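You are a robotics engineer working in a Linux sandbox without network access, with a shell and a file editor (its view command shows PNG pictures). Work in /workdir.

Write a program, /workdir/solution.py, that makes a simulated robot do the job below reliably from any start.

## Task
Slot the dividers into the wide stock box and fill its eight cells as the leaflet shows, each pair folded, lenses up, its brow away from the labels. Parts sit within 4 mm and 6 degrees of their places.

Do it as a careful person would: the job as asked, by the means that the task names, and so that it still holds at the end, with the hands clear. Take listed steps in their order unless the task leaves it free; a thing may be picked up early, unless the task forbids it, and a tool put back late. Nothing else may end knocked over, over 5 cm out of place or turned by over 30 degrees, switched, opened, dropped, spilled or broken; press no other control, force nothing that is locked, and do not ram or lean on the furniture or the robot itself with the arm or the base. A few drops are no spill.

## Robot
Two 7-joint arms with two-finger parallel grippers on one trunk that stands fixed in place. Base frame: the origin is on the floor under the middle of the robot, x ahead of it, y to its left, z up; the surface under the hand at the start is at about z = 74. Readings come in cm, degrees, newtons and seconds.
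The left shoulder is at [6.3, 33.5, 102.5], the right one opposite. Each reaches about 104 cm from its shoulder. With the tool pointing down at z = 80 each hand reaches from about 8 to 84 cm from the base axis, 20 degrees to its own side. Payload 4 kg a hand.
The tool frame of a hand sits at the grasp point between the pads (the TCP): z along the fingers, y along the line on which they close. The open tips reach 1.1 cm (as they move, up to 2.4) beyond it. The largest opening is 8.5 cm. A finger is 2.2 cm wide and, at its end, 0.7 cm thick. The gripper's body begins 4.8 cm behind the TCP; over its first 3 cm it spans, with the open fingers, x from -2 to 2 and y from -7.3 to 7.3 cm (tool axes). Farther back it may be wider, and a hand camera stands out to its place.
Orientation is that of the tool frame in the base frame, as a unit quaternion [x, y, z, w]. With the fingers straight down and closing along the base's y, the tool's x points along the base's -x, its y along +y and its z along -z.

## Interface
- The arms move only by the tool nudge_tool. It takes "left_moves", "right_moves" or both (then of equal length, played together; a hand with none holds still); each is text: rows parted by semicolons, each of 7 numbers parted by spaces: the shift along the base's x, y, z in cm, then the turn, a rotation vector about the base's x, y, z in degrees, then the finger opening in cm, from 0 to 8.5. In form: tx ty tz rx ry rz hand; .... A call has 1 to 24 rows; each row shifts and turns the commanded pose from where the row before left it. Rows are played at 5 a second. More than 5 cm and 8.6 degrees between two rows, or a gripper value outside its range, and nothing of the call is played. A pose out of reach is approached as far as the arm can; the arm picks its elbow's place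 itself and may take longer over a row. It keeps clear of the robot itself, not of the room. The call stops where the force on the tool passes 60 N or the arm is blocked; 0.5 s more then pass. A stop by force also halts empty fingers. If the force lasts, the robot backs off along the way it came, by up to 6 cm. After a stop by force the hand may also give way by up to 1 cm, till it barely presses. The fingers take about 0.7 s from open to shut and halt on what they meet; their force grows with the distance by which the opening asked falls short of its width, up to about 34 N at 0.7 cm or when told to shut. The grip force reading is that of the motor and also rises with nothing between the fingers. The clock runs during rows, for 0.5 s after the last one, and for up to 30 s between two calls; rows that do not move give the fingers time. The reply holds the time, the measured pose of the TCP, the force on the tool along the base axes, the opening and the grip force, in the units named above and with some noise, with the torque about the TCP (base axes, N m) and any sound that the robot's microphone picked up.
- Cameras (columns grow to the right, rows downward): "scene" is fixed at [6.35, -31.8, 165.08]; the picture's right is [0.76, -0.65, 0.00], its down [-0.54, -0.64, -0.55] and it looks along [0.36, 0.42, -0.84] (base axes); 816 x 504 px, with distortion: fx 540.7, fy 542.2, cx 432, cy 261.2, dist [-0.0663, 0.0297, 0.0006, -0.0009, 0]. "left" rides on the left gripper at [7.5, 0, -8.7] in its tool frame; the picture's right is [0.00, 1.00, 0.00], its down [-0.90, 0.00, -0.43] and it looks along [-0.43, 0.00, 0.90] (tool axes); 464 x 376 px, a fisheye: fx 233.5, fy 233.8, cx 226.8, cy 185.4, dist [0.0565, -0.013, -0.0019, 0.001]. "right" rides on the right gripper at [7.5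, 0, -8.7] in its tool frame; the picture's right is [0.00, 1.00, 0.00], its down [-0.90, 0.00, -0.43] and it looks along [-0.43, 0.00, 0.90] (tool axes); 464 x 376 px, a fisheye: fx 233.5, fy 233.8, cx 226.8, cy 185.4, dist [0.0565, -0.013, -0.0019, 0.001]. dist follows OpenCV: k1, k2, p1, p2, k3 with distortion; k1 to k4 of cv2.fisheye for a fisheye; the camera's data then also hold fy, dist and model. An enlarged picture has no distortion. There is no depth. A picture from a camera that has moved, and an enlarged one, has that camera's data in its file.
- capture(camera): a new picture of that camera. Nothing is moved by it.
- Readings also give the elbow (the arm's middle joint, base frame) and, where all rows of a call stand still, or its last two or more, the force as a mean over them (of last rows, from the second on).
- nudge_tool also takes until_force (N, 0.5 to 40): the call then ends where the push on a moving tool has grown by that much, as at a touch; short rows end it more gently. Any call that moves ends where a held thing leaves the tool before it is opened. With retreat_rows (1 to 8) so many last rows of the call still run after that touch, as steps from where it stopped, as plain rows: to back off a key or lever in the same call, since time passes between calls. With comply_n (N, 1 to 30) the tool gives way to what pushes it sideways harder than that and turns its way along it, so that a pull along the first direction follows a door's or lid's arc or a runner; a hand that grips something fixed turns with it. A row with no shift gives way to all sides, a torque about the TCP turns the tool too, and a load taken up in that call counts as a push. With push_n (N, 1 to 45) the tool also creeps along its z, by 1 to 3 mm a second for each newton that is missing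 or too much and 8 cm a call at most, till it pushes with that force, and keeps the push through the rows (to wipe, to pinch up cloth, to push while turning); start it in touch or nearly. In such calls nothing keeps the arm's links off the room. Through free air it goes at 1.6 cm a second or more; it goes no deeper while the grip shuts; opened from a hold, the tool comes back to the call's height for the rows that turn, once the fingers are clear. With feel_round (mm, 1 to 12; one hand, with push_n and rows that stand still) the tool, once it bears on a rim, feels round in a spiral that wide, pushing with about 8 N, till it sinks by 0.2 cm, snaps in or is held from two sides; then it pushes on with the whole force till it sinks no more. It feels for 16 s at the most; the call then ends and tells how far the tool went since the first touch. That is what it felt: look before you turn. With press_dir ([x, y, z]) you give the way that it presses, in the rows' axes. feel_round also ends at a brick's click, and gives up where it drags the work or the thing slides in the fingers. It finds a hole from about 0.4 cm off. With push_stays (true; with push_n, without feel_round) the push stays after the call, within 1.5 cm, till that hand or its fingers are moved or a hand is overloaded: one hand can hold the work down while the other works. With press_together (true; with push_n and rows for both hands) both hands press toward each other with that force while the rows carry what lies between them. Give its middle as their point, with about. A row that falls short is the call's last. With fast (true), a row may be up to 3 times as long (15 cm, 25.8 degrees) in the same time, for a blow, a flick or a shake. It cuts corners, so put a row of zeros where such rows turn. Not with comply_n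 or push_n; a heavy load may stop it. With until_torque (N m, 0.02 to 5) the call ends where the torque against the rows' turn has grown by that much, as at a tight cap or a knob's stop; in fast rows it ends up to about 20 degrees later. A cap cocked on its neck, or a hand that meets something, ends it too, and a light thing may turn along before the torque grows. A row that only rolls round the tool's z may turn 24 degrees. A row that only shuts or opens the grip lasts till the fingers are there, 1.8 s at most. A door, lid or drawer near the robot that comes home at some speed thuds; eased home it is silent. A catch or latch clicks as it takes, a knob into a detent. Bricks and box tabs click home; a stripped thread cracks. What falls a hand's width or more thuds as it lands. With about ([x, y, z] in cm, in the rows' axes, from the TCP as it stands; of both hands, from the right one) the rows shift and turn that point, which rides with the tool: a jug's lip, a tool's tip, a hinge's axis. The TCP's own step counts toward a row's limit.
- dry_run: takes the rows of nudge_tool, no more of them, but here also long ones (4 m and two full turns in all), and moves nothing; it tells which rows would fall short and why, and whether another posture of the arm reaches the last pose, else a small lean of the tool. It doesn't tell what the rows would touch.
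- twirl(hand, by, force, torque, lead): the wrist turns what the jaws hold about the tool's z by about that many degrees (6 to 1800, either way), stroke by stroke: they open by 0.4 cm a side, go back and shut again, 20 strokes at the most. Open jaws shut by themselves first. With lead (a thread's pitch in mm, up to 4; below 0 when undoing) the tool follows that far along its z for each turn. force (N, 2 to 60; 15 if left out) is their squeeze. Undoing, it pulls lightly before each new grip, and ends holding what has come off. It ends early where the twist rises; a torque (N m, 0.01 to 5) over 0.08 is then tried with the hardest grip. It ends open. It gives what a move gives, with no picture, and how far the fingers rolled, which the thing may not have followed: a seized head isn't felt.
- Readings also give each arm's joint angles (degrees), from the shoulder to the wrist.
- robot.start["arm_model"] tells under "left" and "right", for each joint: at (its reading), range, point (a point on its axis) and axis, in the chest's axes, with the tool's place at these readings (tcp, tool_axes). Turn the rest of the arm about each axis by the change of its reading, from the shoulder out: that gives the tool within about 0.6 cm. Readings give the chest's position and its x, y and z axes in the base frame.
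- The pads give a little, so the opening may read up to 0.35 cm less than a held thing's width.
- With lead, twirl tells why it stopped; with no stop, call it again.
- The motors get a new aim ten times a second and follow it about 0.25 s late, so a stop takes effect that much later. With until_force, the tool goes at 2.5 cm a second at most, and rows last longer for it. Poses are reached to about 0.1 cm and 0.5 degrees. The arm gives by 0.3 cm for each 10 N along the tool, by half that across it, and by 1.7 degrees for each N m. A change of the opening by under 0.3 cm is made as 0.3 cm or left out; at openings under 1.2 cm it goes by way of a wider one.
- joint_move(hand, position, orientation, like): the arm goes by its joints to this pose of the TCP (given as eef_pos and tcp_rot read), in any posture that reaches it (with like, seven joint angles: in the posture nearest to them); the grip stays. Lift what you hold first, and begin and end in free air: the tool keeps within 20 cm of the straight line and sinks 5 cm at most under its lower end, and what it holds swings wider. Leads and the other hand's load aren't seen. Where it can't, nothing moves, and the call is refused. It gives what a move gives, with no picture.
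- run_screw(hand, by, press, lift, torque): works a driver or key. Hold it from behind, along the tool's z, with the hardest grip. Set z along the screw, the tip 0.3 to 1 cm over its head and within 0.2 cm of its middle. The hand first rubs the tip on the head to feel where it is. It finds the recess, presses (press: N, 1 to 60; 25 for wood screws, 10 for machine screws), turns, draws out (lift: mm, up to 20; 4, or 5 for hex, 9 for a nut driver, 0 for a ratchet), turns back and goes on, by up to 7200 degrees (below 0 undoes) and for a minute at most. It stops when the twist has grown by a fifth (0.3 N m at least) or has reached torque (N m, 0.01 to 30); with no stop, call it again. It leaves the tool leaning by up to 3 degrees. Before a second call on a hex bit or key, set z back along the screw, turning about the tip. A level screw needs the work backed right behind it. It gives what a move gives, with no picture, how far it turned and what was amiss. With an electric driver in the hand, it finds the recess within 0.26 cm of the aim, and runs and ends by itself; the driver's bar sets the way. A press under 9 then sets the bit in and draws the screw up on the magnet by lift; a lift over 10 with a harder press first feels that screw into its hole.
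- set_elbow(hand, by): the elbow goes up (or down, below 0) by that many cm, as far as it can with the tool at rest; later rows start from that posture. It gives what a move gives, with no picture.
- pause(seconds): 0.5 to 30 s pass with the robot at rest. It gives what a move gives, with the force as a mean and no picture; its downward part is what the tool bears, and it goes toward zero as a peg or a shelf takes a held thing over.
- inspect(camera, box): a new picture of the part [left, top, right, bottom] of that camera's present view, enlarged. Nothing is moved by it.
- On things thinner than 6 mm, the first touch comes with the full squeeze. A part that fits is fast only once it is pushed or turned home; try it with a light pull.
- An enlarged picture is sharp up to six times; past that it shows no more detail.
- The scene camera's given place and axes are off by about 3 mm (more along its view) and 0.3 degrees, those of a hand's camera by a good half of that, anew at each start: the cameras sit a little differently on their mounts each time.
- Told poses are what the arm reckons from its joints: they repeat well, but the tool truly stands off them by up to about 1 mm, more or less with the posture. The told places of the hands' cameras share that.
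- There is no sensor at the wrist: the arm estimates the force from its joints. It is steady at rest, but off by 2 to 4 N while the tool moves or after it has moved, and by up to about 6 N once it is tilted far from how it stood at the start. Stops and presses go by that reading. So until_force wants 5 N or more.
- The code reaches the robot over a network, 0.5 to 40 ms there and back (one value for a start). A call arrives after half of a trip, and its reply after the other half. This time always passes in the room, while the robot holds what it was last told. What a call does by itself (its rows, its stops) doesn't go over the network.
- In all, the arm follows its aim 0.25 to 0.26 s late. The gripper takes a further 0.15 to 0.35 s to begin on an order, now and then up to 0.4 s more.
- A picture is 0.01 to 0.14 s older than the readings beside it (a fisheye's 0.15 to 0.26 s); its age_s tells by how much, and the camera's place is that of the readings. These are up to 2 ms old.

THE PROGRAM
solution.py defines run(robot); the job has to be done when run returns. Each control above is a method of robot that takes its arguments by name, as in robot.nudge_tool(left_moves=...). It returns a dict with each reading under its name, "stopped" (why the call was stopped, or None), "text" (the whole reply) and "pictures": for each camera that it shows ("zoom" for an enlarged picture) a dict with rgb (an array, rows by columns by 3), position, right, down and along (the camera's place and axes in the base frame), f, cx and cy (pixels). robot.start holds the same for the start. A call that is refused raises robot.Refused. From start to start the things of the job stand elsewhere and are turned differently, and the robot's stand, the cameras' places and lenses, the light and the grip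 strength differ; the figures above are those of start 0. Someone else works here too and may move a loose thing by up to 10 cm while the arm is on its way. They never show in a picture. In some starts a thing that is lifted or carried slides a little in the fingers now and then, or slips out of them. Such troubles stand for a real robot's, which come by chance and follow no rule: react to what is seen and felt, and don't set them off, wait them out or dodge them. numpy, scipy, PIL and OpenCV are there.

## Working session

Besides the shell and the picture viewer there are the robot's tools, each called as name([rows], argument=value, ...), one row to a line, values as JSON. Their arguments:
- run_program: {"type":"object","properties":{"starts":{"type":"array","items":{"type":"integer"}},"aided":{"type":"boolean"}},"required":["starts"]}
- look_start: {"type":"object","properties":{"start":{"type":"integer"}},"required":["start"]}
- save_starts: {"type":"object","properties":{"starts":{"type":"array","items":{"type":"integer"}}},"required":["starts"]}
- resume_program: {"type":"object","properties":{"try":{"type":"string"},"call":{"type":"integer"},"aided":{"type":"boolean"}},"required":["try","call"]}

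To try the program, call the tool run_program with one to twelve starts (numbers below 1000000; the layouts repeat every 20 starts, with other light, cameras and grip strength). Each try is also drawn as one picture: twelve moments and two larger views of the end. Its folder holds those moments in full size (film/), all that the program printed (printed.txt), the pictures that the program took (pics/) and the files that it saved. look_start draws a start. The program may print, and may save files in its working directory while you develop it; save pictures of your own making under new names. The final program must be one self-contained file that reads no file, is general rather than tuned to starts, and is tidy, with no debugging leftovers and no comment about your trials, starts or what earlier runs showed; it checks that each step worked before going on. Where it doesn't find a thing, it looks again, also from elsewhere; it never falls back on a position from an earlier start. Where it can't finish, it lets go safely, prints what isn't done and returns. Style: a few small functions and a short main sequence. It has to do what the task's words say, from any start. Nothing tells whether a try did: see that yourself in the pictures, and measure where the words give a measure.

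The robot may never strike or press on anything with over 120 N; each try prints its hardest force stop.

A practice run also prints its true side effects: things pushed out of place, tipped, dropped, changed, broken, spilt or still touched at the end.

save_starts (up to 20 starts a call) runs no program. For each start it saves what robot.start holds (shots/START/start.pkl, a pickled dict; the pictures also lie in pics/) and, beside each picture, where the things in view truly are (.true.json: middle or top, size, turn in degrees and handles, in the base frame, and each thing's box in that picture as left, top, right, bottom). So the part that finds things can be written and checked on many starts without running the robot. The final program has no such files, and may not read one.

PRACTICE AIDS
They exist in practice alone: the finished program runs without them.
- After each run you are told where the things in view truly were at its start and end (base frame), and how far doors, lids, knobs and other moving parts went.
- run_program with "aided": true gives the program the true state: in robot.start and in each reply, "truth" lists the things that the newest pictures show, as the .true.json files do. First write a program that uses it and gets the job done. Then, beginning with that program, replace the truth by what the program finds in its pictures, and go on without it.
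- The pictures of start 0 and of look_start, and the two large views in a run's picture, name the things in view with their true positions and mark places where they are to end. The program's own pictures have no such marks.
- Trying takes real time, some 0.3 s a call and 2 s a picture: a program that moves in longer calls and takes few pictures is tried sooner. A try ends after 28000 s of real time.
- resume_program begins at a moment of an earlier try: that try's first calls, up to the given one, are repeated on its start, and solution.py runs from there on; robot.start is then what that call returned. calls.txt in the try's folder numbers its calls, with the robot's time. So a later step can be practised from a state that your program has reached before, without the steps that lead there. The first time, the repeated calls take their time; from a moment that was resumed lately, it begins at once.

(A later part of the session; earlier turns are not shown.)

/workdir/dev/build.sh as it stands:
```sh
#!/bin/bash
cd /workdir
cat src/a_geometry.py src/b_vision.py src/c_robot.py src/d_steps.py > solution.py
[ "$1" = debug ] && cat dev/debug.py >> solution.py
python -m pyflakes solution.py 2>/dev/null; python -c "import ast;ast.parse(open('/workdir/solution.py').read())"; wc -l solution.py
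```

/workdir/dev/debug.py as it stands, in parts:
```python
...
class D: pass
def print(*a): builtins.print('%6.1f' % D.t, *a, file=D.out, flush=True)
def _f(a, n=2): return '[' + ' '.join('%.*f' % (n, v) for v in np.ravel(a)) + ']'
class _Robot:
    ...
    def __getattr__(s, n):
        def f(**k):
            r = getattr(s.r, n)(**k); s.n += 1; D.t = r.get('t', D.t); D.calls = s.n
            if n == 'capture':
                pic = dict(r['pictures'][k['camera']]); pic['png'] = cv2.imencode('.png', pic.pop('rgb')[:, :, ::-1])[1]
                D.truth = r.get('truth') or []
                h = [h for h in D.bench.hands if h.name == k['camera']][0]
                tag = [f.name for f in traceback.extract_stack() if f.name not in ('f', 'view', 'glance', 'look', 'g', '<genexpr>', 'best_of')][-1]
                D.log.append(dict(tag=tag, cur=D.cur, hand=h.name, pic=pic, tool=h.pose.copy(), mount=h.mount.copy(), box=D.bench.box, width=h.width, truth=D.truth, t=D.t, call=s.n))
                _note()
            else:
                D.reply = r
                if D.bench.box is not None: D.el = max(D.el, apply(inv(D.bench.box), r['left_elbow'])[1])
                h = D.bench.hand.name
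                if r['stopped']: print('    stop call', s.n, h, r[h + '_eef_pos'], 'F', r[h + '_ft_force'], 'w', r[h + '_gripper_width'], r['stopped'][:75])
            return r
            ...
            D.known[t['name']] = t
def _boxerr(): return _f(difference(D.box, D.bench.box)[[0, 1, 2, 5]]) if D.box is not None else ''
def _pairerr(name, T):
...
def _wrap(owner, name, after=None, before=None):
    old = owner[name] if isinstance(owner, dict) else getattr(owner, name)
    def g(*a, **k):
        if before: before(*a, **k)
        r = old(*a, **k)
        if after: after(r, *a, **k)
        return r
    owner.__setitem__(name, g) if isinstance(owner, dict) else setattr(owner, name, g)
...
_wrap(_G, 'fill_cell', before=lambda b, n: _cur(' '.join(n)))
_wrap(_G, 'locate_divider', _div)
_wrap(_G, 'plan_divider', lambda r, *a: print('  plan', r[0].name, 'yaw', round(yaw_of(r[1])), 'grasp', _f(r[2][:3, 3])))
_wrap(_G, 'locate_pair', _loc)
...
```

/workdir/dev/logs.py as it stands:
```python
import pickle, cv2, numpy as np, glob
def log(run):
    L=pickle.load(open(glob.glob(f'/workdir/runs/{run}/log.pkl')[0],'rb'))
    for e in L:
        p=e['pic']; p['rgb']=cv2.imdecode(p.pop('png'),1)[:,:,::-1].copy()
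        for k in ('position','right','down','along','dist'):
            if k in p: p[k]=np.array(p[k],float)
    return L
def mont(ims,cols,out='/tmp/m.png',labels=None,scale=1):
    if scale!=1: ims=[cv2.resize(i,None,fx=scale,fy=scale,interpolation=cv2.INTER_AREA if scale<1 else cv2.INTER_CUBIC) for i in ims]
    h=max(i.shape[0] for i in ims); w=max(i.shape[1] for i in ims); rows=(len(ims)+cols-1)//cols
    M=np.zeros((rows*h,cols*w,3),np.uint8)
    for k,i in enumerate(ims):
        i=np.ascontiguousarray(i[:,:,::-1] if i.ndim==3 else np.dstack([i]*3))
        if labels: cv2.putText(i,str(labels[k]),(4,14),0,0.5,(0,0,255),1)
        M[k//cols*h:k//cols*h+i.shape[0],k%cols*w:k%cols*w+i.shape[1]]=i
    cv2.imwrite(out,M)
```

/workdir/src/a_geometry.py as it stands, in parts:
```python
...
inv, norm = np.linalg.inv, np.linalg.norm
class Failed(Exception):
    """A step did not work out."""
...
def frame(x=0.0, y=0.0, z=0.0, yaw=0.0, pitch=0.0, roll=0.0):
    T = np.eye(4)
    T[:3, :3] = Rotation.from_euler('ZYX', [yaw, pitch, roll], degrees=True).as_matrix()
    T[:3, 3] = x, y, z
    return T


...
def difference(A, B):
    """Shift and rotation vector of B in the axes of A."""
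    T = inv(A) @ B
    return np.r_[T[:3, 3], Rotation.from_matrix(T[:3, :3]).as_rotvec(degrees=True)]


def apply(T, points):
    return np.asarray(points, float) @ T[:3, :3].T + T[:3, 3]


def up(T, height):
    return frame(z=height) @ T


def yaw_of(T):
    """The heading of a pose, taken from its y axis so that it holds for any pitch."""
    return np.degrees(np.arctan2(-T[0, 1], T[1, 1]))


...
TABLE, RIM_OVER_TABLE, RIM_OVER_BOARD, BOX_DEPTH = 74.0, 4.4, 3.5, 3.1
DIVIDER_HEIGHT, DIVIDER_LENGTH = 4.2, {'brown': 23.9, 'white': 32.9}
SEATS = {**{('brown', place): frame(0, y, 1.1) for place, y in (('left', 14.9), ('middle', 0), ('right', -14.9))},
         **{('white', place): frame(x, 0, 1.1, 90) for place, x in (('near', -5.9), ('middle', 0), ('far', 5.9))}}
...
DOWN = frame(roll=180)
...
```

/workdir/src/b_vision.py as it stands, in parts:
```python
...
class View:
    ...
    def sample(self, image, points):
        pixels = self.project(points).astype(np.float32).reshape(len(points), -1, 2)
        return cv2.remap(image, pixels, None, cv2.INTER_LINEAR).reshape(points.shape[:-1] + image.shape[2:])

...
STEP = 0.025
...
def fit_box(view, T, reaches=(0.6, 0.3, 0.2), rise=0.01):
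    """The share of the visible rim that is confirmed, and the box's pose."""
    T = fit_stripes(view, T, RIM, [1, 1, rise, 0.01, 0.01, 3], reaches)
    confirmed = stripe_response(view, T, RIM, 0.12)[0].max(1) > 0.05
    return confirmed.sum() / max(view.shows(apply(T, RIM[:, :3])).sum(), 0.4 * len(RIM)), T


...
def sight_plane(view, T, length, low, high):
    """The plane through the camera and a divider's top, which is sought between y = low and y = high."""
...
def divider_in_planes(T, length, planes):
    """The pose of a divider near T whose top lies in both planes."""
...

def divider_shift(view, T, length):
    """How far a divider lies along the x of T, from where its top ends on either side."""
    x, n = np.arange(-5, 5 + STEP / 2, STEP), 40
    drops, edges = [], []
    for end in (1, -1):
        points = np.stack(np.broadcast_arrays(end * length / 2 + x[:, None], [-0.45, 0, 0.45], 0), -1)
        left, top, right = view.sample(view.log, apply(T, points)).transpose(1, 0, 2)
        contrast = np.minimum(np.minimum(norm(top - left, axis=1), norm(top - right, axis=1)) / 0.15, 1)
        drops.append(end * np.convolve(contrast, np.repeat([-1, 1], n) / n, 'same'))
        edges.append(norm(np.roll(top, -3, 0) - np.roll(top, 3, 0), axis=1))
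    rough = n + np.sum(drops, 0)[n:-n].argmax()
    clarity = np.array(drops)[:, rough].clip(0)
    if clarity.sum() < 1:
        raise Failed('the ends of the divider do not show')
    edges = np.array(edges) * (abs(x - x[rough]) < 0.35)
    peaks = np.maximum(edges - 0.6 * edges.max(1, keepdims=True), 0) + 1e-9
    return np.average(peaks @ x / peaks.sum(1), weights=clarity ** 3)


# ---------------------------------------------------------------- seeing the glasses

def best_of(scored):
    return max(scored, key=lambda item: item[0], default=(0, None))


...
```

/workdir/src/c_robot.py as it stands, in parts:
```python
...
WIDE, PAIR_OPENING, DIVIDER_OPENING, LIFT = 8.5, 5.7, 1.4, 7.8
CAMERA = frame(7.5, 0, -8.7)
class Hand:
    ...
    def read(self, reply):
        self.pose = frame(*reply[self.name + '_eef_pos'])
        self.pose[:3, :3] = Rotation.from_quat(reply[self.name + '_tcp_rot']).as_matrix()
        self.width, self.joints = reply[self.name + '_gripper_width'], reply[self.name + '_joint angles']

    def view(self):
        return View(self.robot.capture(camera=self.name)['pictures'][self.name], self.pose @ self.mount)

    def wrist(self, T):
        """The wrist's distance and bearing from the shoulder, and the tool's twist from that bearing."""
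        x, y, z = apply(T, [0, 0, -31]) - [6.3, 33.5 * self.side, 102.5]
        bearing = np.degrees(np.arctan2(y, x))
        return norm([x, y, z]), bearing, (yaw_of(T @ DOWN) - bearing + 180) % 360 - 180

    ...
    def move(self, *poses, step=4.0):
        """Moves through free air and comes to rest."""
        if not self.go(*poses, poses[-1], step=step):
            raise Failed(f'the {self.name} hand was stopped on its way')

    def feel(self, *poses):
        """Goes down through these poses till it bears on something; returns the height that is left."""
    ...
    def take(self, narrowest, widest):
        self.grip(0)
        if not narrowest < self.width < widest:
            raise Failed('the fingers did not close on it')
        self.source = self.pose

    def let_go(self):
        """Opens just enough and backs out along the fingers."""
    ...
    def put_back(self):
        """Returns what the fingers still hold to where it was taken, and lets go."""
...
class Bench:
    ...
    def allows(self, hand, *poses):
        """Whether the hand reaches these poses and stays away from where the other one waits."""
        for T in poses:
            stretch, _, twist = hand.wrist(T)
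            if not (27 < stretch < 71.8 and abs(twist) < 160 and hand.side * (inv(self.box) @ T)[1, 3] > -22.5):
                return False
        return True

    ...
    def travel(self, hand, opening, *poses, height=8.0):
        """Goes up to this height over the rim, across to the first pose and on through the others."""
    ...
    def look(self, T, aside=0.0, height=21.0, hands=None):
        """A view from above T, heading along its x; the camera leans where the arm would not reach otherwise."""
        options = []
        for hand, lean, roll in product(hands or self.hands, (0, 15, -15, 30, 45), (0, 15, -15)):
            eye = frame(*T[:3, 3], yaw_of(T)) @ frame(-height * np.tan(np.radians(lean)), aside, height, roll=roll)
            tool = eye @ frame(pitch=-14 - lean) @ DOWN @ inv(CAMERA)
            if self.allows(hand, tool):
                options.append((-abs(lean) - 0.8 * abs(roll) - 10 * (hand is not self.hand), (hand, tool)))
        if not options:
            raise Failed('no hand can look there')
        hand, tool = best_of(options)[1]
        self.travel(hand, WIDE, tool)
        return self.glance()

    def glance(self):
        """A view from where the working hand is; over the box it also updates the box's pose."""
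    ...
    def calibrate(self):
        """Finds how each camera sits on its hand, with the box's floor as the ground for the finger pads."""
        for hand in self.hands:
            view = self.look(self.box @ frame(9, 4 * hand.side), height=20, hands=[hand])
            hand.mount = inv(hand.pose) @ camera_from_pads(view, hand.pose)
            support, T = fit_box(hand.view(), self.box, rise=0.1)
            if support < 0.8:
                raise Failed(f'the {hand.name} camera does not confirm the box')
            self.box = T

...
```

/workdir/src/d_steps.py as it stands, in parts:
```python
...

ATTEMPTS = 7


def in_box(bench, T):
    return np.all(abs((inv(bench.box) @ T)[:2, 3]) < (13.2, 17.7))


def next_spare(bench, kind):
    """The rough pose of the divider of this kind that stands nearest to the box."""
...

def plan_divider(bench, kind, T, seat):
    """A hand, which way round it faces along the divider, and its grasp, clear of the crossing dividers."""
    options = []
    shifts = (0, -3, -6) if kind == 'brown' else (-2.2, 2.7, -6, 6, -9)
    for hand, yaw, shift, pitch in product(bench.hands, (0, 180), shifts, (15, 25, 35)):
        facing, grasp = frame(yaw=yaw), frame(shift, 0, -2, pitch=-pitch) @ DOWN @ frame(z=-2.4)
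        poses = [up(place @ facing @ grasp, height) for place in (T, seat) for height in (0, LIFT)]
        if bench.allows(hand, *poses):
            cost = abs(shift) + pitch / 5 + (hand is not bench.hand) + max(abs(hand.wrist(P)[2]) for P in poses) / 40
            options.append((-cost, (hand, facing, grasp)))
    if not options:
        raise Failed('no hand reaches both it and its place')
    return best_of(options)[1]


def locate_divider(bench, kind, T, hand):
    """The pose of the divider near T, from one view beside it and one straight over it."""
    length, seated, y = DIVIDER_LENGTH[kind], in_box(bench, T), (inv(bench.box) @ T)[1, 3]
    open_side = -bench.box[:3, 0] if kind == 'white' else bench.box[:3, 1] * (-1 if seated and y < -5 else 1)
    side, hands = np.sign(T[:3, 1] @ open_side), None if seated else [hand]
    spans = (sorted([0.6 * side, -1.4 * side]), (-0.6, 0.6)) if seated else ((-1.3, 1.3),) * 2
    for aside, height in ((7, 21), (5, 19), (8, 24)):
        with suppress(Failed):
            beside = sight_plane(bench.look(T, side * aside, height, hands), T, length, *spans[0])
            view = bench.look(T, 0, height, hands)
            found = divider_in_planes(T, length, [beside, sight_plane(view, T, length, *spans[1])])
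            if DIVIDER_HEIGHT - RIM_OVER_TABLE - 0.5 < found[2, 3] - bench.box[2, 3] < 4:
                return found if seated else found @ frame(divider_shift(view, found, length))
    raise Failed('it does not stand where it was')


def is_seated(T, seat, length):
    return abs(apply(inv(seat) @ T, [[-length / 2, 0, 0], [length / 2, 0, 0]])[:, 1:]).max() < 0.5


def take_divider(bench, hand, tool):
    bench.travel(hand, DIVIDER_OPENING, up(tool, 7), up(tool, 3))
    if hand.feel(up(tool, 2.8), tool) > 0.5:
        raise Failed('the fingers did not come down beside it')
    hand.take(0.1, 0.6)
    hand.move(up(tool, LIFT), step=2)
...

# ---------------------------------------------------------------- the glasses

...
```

```bash
cd /workdir; python -c "
import sys; sys.path.insert(0,'dev')
from logs import *
ims=[];lab=[]
for r in ('014_start0','014_start11','014_start17'):
    L=log(r)
    idx=[i for i,e in enumerate(L) if e['cur']=='white divider near'][:2]+[i for i,e in enumerate(L) if e['cur']=='brown divider left'][1:2]
    ims+=[L[i]['pic']['rgb'] for i in idx]; lab+=[r[4:]+' %d'%i for i in idx]
mont(ims,3,labels=lab)
"
```

```text
(no output)
```

View /tmp/m.png

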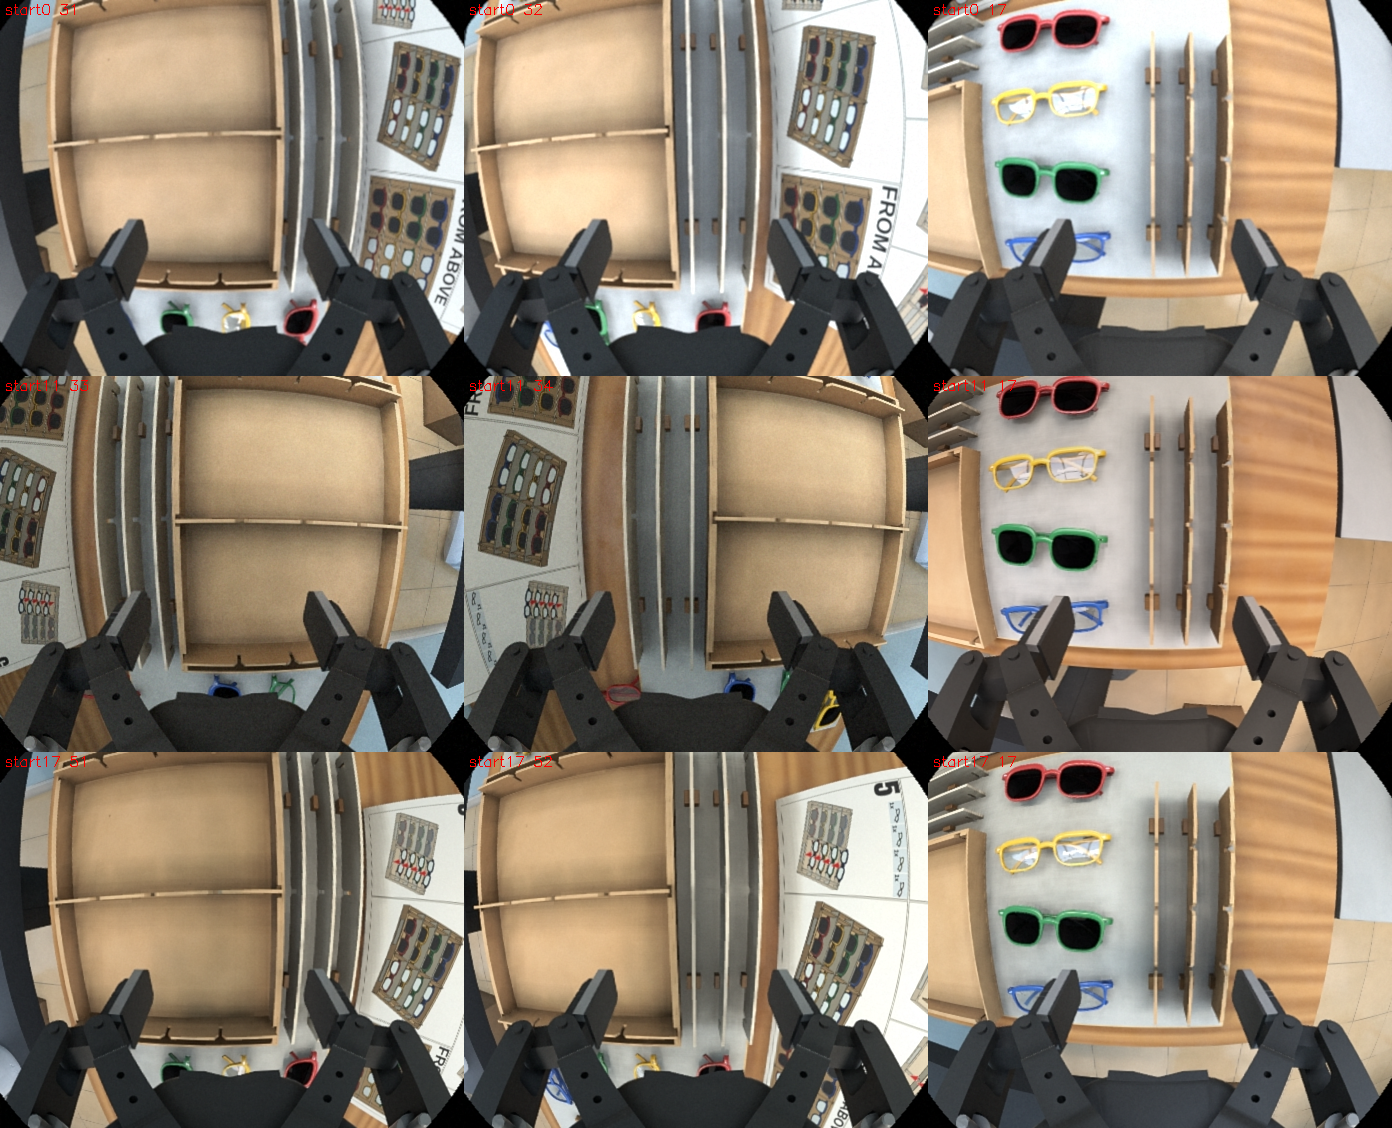

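View /workdir/runs/014_start11/film.png

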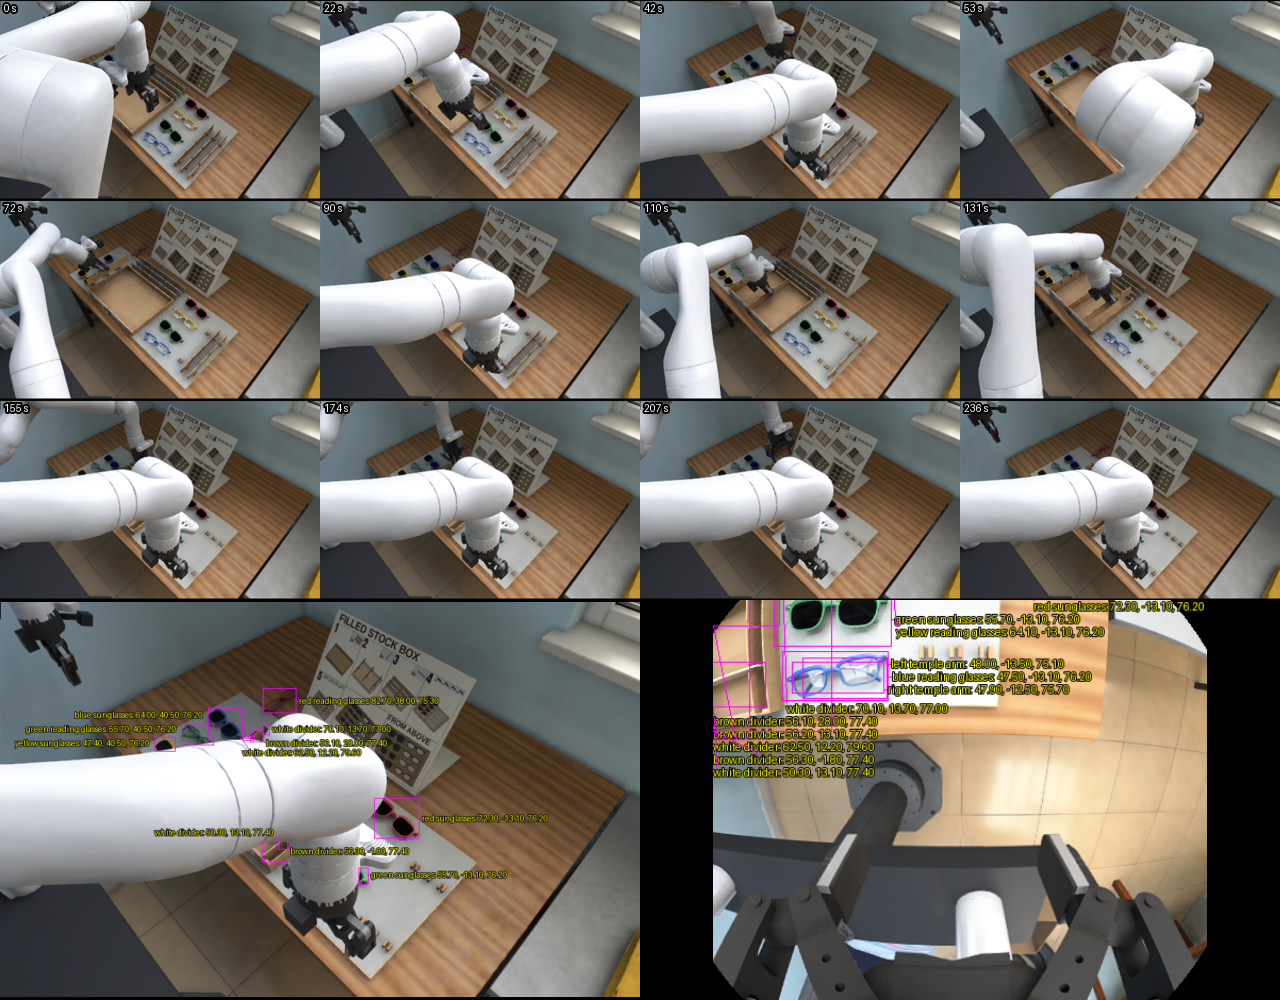

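```bash
cd /workdir; python - <<'EOF'
p='src/b_vision.py'; s=open(p).read()
a=s.index("def divider_shift"); b=s.index("# ---------------------------------------------------------------- seeing the glasses")
s=s[:a]+'''def divider_shift(view, T, length):
    """How far a divider lies along the x of T: from the first sharp edge across its top and face, seen beside its end."""
    x, face = np.arange(-4.5, 4.5, STEP), 0.15 * np.sign(apply(inv(T), view.eye)[1])
    points = [[(length / 2 + shift, face * (depth > 0), -depth) for depth in np.arange(0, 1.9, 0.3)] for shift in x]
    colour = view.sample(view.log, apply(T, points))
    edge = norm(ndimage.gaussian_filter1d(colour, 2, axis=0, order=1), axis=2).mean(1) * 10
    clear = np.flatnonzero((edge > max(0.07, 0.3 * edge.max())) & (edge == ndimage.maximum_filter1d(edge, 25)))
    if not len(clear):
        raise Failed('its end does not show')
    return np.average(x, weights=np.maximum(edge - 0.6 * edge[clear[0]], 0) * (abs(x - x[clear[0]]) < 0.3))


'''+s[b:]
open(p,'w').write(s)

p='src/c_robot.py'; s=open(p).read()
s=s.replace('''            eye = frame(*T[:3, 3], yaw_of(T)) @ frame(-height * np.tan(np.radians(lean)), aside, height, roll=roll)
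            tool = eye @ frame(pitch=-14 - lean) @ DOWN @ inv(CAMERA)
''','''            eye = frame(*T[:3, 3], yaw_of(T)) @ frame(-height * np.tan(np.radians(lean)), aside, height)
            tool = eye @ frame(roll=roll - np.degrees(aside / height)) @ frame(pitch=-14 - lean) @ DOWN @ inv(CAMERA)
''')
s=s.replace("fit_box(hand.view(), self.box, rise=0.1)","fit_box(hand.view(), self.box, rise=0.5)")
open(p,'w').write(s)

p='src/d_steps.py'; s=open(p).read()
a=s.index("def plan_divider"); b=s.index("# ---------------------------------------------------------------- the glasses")
s=s[:a]+'''def plan_divider(bench, kind, T, seat):
    """A hand, which way round it faces along the divider, and its grasp, clear of the crossing dividers."""
    options = []
    shifts = (0, -3, 3, -6) if kind == 'brown' else (-2.2, 2.7, -6, 6, -9)
    for hand, yaw, shift, pitch in product(bench.hands, (0, 180), shifts, (15, 5, 25, 35)):
        facing, grasp = frame(yaw=yaw), frame(shift, 0, -2, pitch=-pitch) @ DOWN @ FINGERTIP
        poses = [up(place @ facing @ grasp, height) for place in (T, seat) for height in (0, LIFT)]
        if bench.allows(hand, *poses):
            twist = max(abs(hand.wrist(P)[2]) for P in poses)
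            options.append((-abs(shift) - abs(pitch - 15) / 8 - twist / 40 - (hand is not bench.hand), (hand, facing, grasp)))
    if not options:
        raise Failed('no hand reaches both it and its place')
    return best_of(options)[1]


def stands_at(T, place, length):
    """Whether both ends of a divider are where they would be in this place."""
    return np.all(abs(apply(inv(place) @ T, [[-length / 2, 0, 0], [length / 2, 0, 0]])[:, 1:]) < (0.45, 0.7))


def locate_divider(bench, kind, T, hand):
    """The pose of the divider near T, from one view beside it and one straight over it."""
    length, inside, y = DIVIDER_LENGTH[kind], in_box(bench, T), (inv(bench.box) @ T)[1, 3]
    open_side = -bench.box[:3, 0] if kind == 'white' else bench.box[:3, 1] * (-1 if inside and y < -5 else 1)
    side, hands, slack = np.sign(T[:3, 1] @ open_side), None if inside else [hand], 0.6 if inside else 1.1
    for aside, height in ((9, 20), (7, 19), (11, 23)):
        with suppress(Failed):
            beside = bench.look(T @ frame(0 if inside else length / 2), side * aside, height, hands)
            planes = [sight_plane(beside, T, length, *sorted([slack * side, -1.8 * side])),
                      sight_plane(bench.look(T, 0, height, hands), T, length, -slack, slack)]
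            found = divider_in_planes(T, length, planes)
            if inside:
                return found
            top = bench.box[2, 3] - RIM_OVER_BOARD + DIVIDER_HEIGHT
            level = divider_in_planes(T, length, [planes[1], (0, 0, 1, -top)])
            if stands_at(found, level, length):
                found = level
            if -1.5 < found[2, 3] - top < 2.5:
                return found @ frame(divider_shift(beside, found, length))
    raise Failed('it does not stand where it was')


def take_divider(bench, hand, T, grasp):
    """Lifts the divider and returns the grasp as it came about."""
    tool = T @ grasp
    bench.travel(hand, DIVIDER_OPENING, up(tool, 7), up(tool, 3))
    if hand.feel(up(tool, 2.8), tool) > 1.25:
        raise Failed('the fingers did not come down beside it')
    hand.take(0.1, 0.6)
    hand.move(up(hand.source, LIFT), step=2)
    return inv(T) @ hand.source


def insert_divider(bench, kind, place, facing, grasp):
    """Lets the end that hangs lower in first, leans it on its wall, and levels the other end in."""
    hand, tilt, shift = bench.hand, np.degrees(1.7 / DIVIDER_LENGTH[kind]), (grasp @ inv(FINGERTIP))[0, 3]
    low = -np.sign(shift if abs(shift) > 1 else facing[0, 0])
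    short = 0.4 if place in ('left', 'right') else -0.2  # next to a wall the fingers need the room over the rim
    hand.move(up(bench.box @ SEATS[kind, place] @ facing @ grasp, LIFT - 0.4))
    bench.glance()
    foot = bench.box @ SEATS[kind, place] @ facing @ frame(z=-DIVIDER_HEIGHT)
    way = [foot @ frame(low * x, 0, z, pitch=low * pitch) @ frame(z=DIVIDER_HEIGHT) @ grasp for x, z, pitch in (
        (-0.2, 6.5, tilt), (-0.2, 3.25, tilt), (0.2, 3.25, tilt), (0.2, 2.3, 0), (0.1, 2, 0), (0.1, short, 0))]
    hand.move(way[0])
    if hand.feel(*way) + short > 0.9 or hand.width < 0.1:
        raise Failed('it did not go down')
    hand.let_go()


def slot_divider(bench, kind, place):
    """Brings a divider to its seat and measures that it stands there."""
    T = rack = None
    for _ in range(ATTEMPTS):
        try:
            rough, T = next_spare(bench, kind) if T is None else T, None
            hand, facing, grasp = plan_divider(bench, kind, rough, bench.box @ SEATS[kind, place])
            T = locate_divider(bench, kind, rough @ facing, hand) @ facing
            if stands_at(T, bench.box @ SEATS[kind, place], DIVIDER_LENGTH[kind]):
                return
            rack = rack if in_box(bench, T) else T
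            grasp = take_divider(bench, hand, T @ facing, grasp)
            T, hand.source = rack, rack @ facing @ grasp
            insert_divider(bench, kind, place, facing, grasp)
            T = bench.box @ SEATS[kind, place]
        except Failed as failure:
            print(f'{place} {kind} divider: {failure}')
            bench.hand.put_back()
    raise Failed(f'the {place} {kind} divider is not in its place')


'''+s[b:]
s=s.replace("ATTEMPTS = 7\n","ATTEMPTS = 7\nFINGERTIP = frame(z=-2.4)\n")
open(p,'w').write(s)

p='dev/debug.py'; s=open(p).read()
s=s.replace("def _boxerr(): return _f(difference(D.box, D.bench.box)[[0, 1, 2, 5]]) if D.box is not None else ''",
"def _boxerr(): return _f(difference(D.box, D.bench.box)[[0, 1, 2, 5]]) if any(t['name'] == 'wide stock box' for t in D.truth) else ''")
s=s.replace("_wrap(_G, 'locate_divider', _div)","_wrap(_G, 'locate_divider', _div)\n_wrap(_G, 'stands_at', lambda r, T, P, L: abs(difference(P, T)[1]) < 2 and print('    ends', _f(apply(inv(P) @ T, [[-L / 2, 0, 0], [L / 2, 0, 0]])[:, 1:]), r))")
s=s.replace("r['stopped'][:75]","r['stopped'][11:60]")
open(p,'w').write(s)
EOF
dev/build.sh debug
```

```text
1012 solution.py
```

run_program(starts=[20,31,22,37], aided=true)

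```text
start 20: the program ran to its end; ended at 358 s after 227 calls; force stops 0; side effects: none; picture: runs/015_start20/film.png
truly, at the start (base frame, cm): brown divider middle [48.0, -24.7, 77.0], turned 0.0 degrees; white divider middle [60.1, 13.7, 77.0], turned -90.0 degrees; brown divider middle [48.0, -28.2, 77.0], turned 0.0 degrees; white divider middle [63.2, 13.7, 77.0], turned -90.0 degrees; brown divider middle [48.0, -31.7, 77.0], turned 0.0 degrees; white divider middle [66.3, 13.7, 77.0], turned -90.0 degrees; red sunglasses middle [62.3, -13.1, 76.2], turned -94.0 degrees; yellow sunglasses middle [37.4, 40.5, 76.2], turned -94.0 degrees; green sunglasses middle [45.7, -13.1, 76.2], turned -96.0 degrees; blue sunglasses middle [54.0, 40.5, 76.2], turned -96.0 degrees; red reading glasses middle [62.4, 40.5, 76.2], turned -85.0 degrees; yellow reading glasses middle [54.1, -13.1, 76.2], turned -88.0 degrees; green reading glasses middle [45.8, 40.5, 76.2], turned -88.0 degrees; blue reading glasses middle [37.5, -13.1, 76.2], turned -85.0 degrees; left temple arm middle [46.5, -13.6, 75.1], turned to 85.0 degrees (shut 85.0, open 0.0); right temple arm middle [37.9, -12.5, 75.7], turned to 87.6 degrees (shut 88.0, open 0.0)
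truly, at the end (base frame, cm): brown divider middle [44.9, 28.6, 77.4], turned -1.0 degrees; white divider middle [60.2, 13.9, 77.0], turned -90.0 degrees; brown divider middle [44.7, 13.7, 77.4], turned -1.0 degrees; white divider middle [63.2, 13.7, 77.0], turned -90.0 degrees; brown divider middle [44.5, -1.2, 77.4], turned -1.0 degrees; white divider middle [66.3, 13.7, 77.0], turned -90.0 degrees; red sunglasses middle [62.3, -13.1, 76.2], turned -94.0 degrees; yellow sunglasses middle [37.4, 40.5, 76.2], turned -94.0 degrees; green sunglasses middle [45.7, -13.1, 76.2], turned -96.0 degrees; blue sunglasses middle [54.0, 40.5, 76.2], turned -96.0 degrees; red reading glasses middle [62.4, 40.5, 76.2], turned -85.0 degrees; yellow reading glasses middle [54.1, -13.1, 76.2], turned -88.0 degrees; green reading glasses middle [45.8, 40.5, 76.2], turned -88.0 degrees; blue reading glasses middle [37.5, -13.1, 76.2], turned -85.0 degrees; right temple arm middle [38.2, 41.0, 75.7], turned to 87.6 degrees (shut 88.0, open 0.0); left temple arm middle [38.0, -13.5, 75.1], turned to 85.0 degrees (shut 85.0, open 0.0)
truly, parts that move: left temple arm turns from 85 (shut) to 0 (open) degrees: 85 at the start, 85 to 85 on the way, 85 at the end; right temple arm turns from 88 (shut) to 0 (open) degrees: 87.6 at the start, 87.6 to 87.6 on the way, 87.6 at the end; right temple arm turns from 88 (shut) to 0 (open) degrees: 87.6 at the start, 87.6 to 87.6 on the way, 87.6 at the end; right temple arm turns from 88 (shut) to 0 (open) degrees: 87.6 at the start, 87.6 to 87.6 on the way, 87.6 at the end; right temple arm turns from 88 (shut) to 0 (open) degrees: 87.6 at the start, 87.6 to 87.6 on the way, 87.6 at the end; right temple arm turns from 88 (shut) to 0 (open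) degrees: 87.6 at the start, 87.6 to 87.6 on the way, 87.6 at the end; right temple arm turns from 88 (shut) to 0 (open) degrees: 87.6 at the start, 87.6 to 87.6 on the way, 87.6 at the end; right temple arm turns from 88 (shut) to 0 (open) degrees: 87.6 at the start, 87.6 to 87.6 on the way, 87.6 at the end

start 31: the program ran to its end; ended at 429 s after 263 calls; force stops 0; side effects: none; picture: runs/015_start31/film.png
truly, at the start (base frame, cm): brown divider middle [58.0, -24.7, 77.0], turned 0.0 degrees; white divider middle [70.1, 13.7, 77.0], turned -90.0 degrees; brown divider middle [58.0, -28.2, 77.0], turned 0.0 degrees; white divider middle [73.2, 13.7, 77.0], turned -90.0 degrees; brown divider middle [58.0, -31.7, 77.0], turned 0.0 degrees; white divider middle [76.3, 13.7, 77.0], turned -90.0 degrees; red sunglasses middle [72.3, -13.1, 76.2], turned -94.0 degrees; yellow sunglasses middle [47.4, 40.5, 76.2], turned -94.0 degrees; green sunglasses middle [55.7, -13.1, 76.2], turned -96.0 degrees; blue sunglasses middle [64.0, 40.5, 76.2], turned -96.0 degrees; red reading glasses middle [82.7, 38.0, 75.3], turned 11.0 degrees; yellow reading glasses middle [64.1, -13.1, 76.2], turned -88.0 degrees; green reading glasses middle [55.8, 40.5, 76.2], turned -88.0 degrees; blue reading glasses middle [47.5, -13.1, 76.2], turned -85.0 degrees; right temple arm middle [56.2, 41.1, 75.7], turned to 87.6 degrees (shut 88.0, open 0.0); right temple arm middle [47.9, -12.5, 75.7], turned to 87.6 degrees (shut 88.0, open 0.0)
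truly, at the end (base frame, cm): brown divider middle [54.4, 30.8, 77.4], turned 0.0 degrees; white divider middle [48.7, 15.9, 77.4], turned -89.0 degrees; brown divider middle [54.5, 15.9, 77.4], turned 1.0 degrees; white divider middle [73.2, 14.2, 77.0], turned -90.0 degrees; brown divider middle [54.7, 1.0, 77.4], turned 0.0 degrees; white divider middle [76.3, 13.7, 77.0], turned -90.0 degrees; red sunglasses middle [72.3, -13.1, 76.2], turned -94.0 degrees; green sunglasses middle [55.7, -13.1, 76.2], turned -96.0 degrees; blue sunglasses middle [64.0, 40.5, 76.2], turned -96.0 degrees; red reading glasses middle [82.7, 38.0, 75.3], turned 11.0 degrees; yellow reading glasses middle [64.1, -13.1, 76.2], turned -88.0 degrees; blue reading glasses middle [47.5, -13.1, 76.2], turned -85.0 degrees; right temple arm middle [47.9, -12.5, 75.7], turned to 87.6 degrees (shut 88.0, open 0.0); left temple arm middle [48.0, -13.5, 75.1], turned to 85.0 degrees (shut 85.0, open 0.0); left temple arm middle [56.5, -13.6, 75.1], turned to 85.0 degrees (shut 85.0, open 0.0); right temple arm middle [64.5, -12.5, 75.7], turned to 87.6 degrees (shut 88.0, open 0.0)
truly, parts that move: right temple arm turns from 88 (shut) to 0 (open) degrees: 87.6 at the start, 87.6 to 87.6 on the way, 87.6 at the end; right temple arm turns from 88 (shut) to 0 (open) degrees: 87.6 at the start, 87.6 to 87.6 on the way, 87.6 at the end; right temple arm turns from 88 (shut) to 0 (open) degrees: 87.6 at the start, 87.6 to 87.6 on the way, 87.6 at the end; left temple arm turns from 85 (shut) to 0 (open) degrees: 85 at the start, 85 to 85 on the way, 85 at the end; right temple arm turns from 88 (shut) to 0 (open) degrees: 87.6 at the start, 87.6 to 87.6 on the way, 87.6 at the end; right temple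 arm turns from 88 (shut) to 0 (open) degrees: 87.6 at the start, 87.6 to 87.6 on the way, 87.6 at the end; right temple arm turns from 88 (shut) to 0 (open) degrees: 87.6 at the start, 87.6 to 87.6 on the way, 87.6 at the end; left temple arm turns from 85 (shut) to 0 (open) degrees: 85 at the start, 85 to 85 on the way, 85 at the end

start 22: the program ran to its end; ended at 621 s after 432 calls; force stops 0; side effects: none; picture: runs/015_start22/film.png
truly, at the start (base frame, cm): brown divider middle [38.0, -34.7, 77.0], turned 0.0 degrees; white divider middle [50.1, 3.7, 77.0], turned -90.0 degrees; brown divider middle [38.0, -38.2, 77.0], turned 0.0 degrees; white divider middle [53.2, 3.7, 77.0], turned -90.0 degrees; brown divider middle [38.0, -41.7, 77.0], turned 0.0 degrees; white divider middle [56.3, 3.7, 77.0], turned -90.0 degrees; red sunglasses middle [52.3, -23.1, 76.2], turned -94.0 degrees; yellow sunglasses middle [27.4, 30.5, 76.2], turned -94.0 degrees; green sunglasses middle [35.7, -23.1, 76.2], turned -96.0 degrees; blue sunglasses middle [44.0, 30.5, 76.2], turned -96.0 degrees; red reading glasses middle [52.4, 30.5, 76.2], turned -85.0 degrees; yellow reading glasses middle [44.1, -23.1, 76.2], turned -88.0 degrees; green reading glasses middle [35.8, 30.5, 76.2], turned -88.0 degrees; blue reading glasses middle [27.5, -23.1, 76.2], turned -85.0 degrees; right temple arm middle [44.6, -22.5, 75.7], turned to 87.6 degrees (shut 88.0, open 0.0); left temple arm middle [53.1, -23.6, 75.1], turned to 85.0 degrees (shut 85.0, open 0.0)
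truly, at the end (base frame, cm): brown divider middle [33.5, 18.7, 77.4], turned 1.0 degrees; white divider middle [28.0, 3.7, 77.4], turned -89.0 degrees; brown divider middle [33.8, 3.8, 77.4], turned 1.0 degrees; white divider middle [53.3, 4.3, 77.0], turned -90.0 degrees; brown divider middle [34.2, -11.1, 77.4], turned 1.0 degrees; white divider middle [56.3, 3.7, 77.0], turned -90.0 degrees; red sunglasses middle [52.3, -23.1, 76.2], turned -94.0 degrees; yellow sunglasses middle [27.4, 30.5, 76.2], turned -94.0 degrees; green sunglasses middle [35.7, -23.1, 76.2], turned -96.0 degrees; blue sunglasses middle [44.0, 30.5, 76.2], turned -96.0 degrees; yellow reading glasses middle [44.0, -23.1, 76.2], turned -88.0 degrees; green reading glasses middle [35.8, 30.5, 76.2], turned -88.0 degrees; blue reading glasses middle [27.5, -23.1, 76.2], turned -85.0 degrees; right temple arm middle [36.2, 31.1, 75.7], turned to 87.6 degrees (shut 88.0, open 0.0); left temple arm middle [36.3, 30.1, 75.1], turned to 85.0 degrees (shut 85.0, open 0.0); left temple arm middle [36.5, -23.6, 75.1], turned to 85.0 degrees (shut 85.0, open 0.0)
truly, parts that move: right temple arm turns from 88 (shut) to 0 (open) degrees: 87.6 at the start, 87.6 to 87.6 on the way, 87.6 at the end; left temple arm turns from 85 (shut) to 0 (open) degrees: 85 at the start, 85 to 85 on the way, 85 at the end; right temple arm turns from 88 (shut) to 0 (open) degrees: 87.6 at the start, 87.6 to 87.6 on the way, 87.6 at the end; right temple arm turns from 88 (shut) to 0 (open) degrees: 87.6 at the start, 87.6 to 87.6 on the way, 87.6 at the end; right temple arm turns from 88 (shut) to 0 (open) degrees: 87.6 at the start, 87.6 to 87.6 on the way, 87.6 at the end; right temple arm turns from 88 (shut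) to 0 (open) degrees: 87.6 at the start, 87.6 to 87.6 on the way, 87.6 at the end; right temple arm turns from 88 (shut) to 0 (open) degrees: 87.6 at the start, 87.6 to 87.6 on the way, 87.6 at the end; right temple arm turns from 88 (shut) to 0 (open) degrees: 87.6 at the start, 87.6 to 87.6 on the way, 87.6 at the end

start 37: the program ran to its end; ended at 353 s after 240 calls; force stops 0; side effects: none; picture: runs/015_start37/film.png
truly, at the start (base frame, cm): brown divider middle [48.0, -39.7, 77.0], turned 0.0 degrees; white divider middle [60.1, -1.3, 77.0], turned -90.0 degrees; brown divider middle [48.0, -43.2, 77.0], turned 0.0 degrees; white divider middle [63.2, -1.3, 77.0], turned -90.0 degrees; brown divider middle [48.0, -46.7, 77.0], turned 0.0 degrees; white divider middle [66.3, -1.3, 77.0], turned -90.0 degrees; red sunglasses middle [62.3, -28.1, 76.2], turned -94.0 degrees; yellow sunglasses middle [37.4, 25.5, 76.2], turned -94.0 degrees; green sunglasses middle [45.7, -28.1, 76.2], turned -96.0 degrees; blue sunglasses middle [54.0, 25.5, 76.2], turned -96.0 degrees; red reading glasses middle [71.0, 31.4, 75.5], turned -104.0 degrees; yellow reading glasses middle [54.1, -28.1, 76.2], turned -88.0 degrees; green reading glasses middle [45.8, 25.5, 76.2], turned -88.0 degrees; blue reading glasses middle [37.5, -28.1, 76.2], turned -85.0 degrees; right temple arm middle [46.3, 26.1, 75.7], turned to 87.6 degrees (shut 88.0, open 0.0); left temple arm middle [46.3, 25.1, 75.1], turned to 85.0 degrees (shut 85.0, open 0.0)
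truly, at the end (base frame, cm): brown divider middle [44.8, 13.9, 77.4], turned 1.0 degrees; white divider middle [39.2, -1.1, 77.4], turned -89.0 degrees; brown divider middle [45.2, -0.9, 77.4], turned 1.0 degrees; white divider middle [64.7, -1.3, 77.3], turned -90.0 degrees; brown divider middle [45.4, -15.8, 77.4], turned 1.0 degrees; white divider middle [66.5, -1.3, 77.0], turned -90.0 degrees; red sunglasses middle [62.3, -28.1, 76.2], turned -94.0 degrees; yellow sunglasses middle [37.4, 25.5, 76.2], turned -94.0 degrees; green sunglasses middle [45.7, -28.1, 76.2], turned -96.0 degrees; blue sunglasses middle [54.0, 25.5, 76.2], turned -96.0 degrees; red reading glasses middle [71.0, 31.4, 75.5], turned -104.0 degrees; yellow reading glasses middle [54.1, -28.1, 76.2], turned -88.0 degrees; green reading glasses middle [45.7, 25.5, 76.2], turned -88.0 degrees; blue reading glasses middle [37.5, -28.1, 76.2], turned -85.0 degrees; right temple arm middle [38.2, 26.0, 75.7], turned to 87.6 degrees (shut 88.0, open 0.0); left temple arm middle [38.0, -28.5, 75.1], turned to 85.0 degrees (shut 85.0, open 0.0)
truly, parts that move: right temple arm turns from 88 (shut) to 0 (open) degrees: 87.6 at the start, 87.6 to 87.6 on the way, 87.6 at the end; left temple arm turns from 85 (shut) to 0 (open) degrees: 85 at the start, 85 to 85 on the way, 85 at the end; right temple arm turns from 88 (shut) to 0 (open) degrees: 87.6 at the start, 87.6 to 87.6 on the way, 87.6 at the end; right temple arm turns from 88 (shut) to 0 (open) degrees: 87.6 at the start, 87.6 to 87.6 on the way, 87.6 at the end; right temple arm turns from 88 (shut) to 0 (open) degrees: 87.6 at the start, 87.6 to 87.6 on the way, 87.6 at the end; right temple arm turns from 88 (shut) to 0 (open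) degrees: 87.6 at the start, 87.6 to 87.6 on the way, 87.6 at the end; right temple arm turns from 88 (shut) to 0 (open) degrees: 87.6 at the start, 87.6 to 87.6 on the way, 87.6 at the end; left temple arm turns from 85 (shut) to 0 (open) degrees: 85 at the start, 85 to 85 on the way, 85 at the end
```

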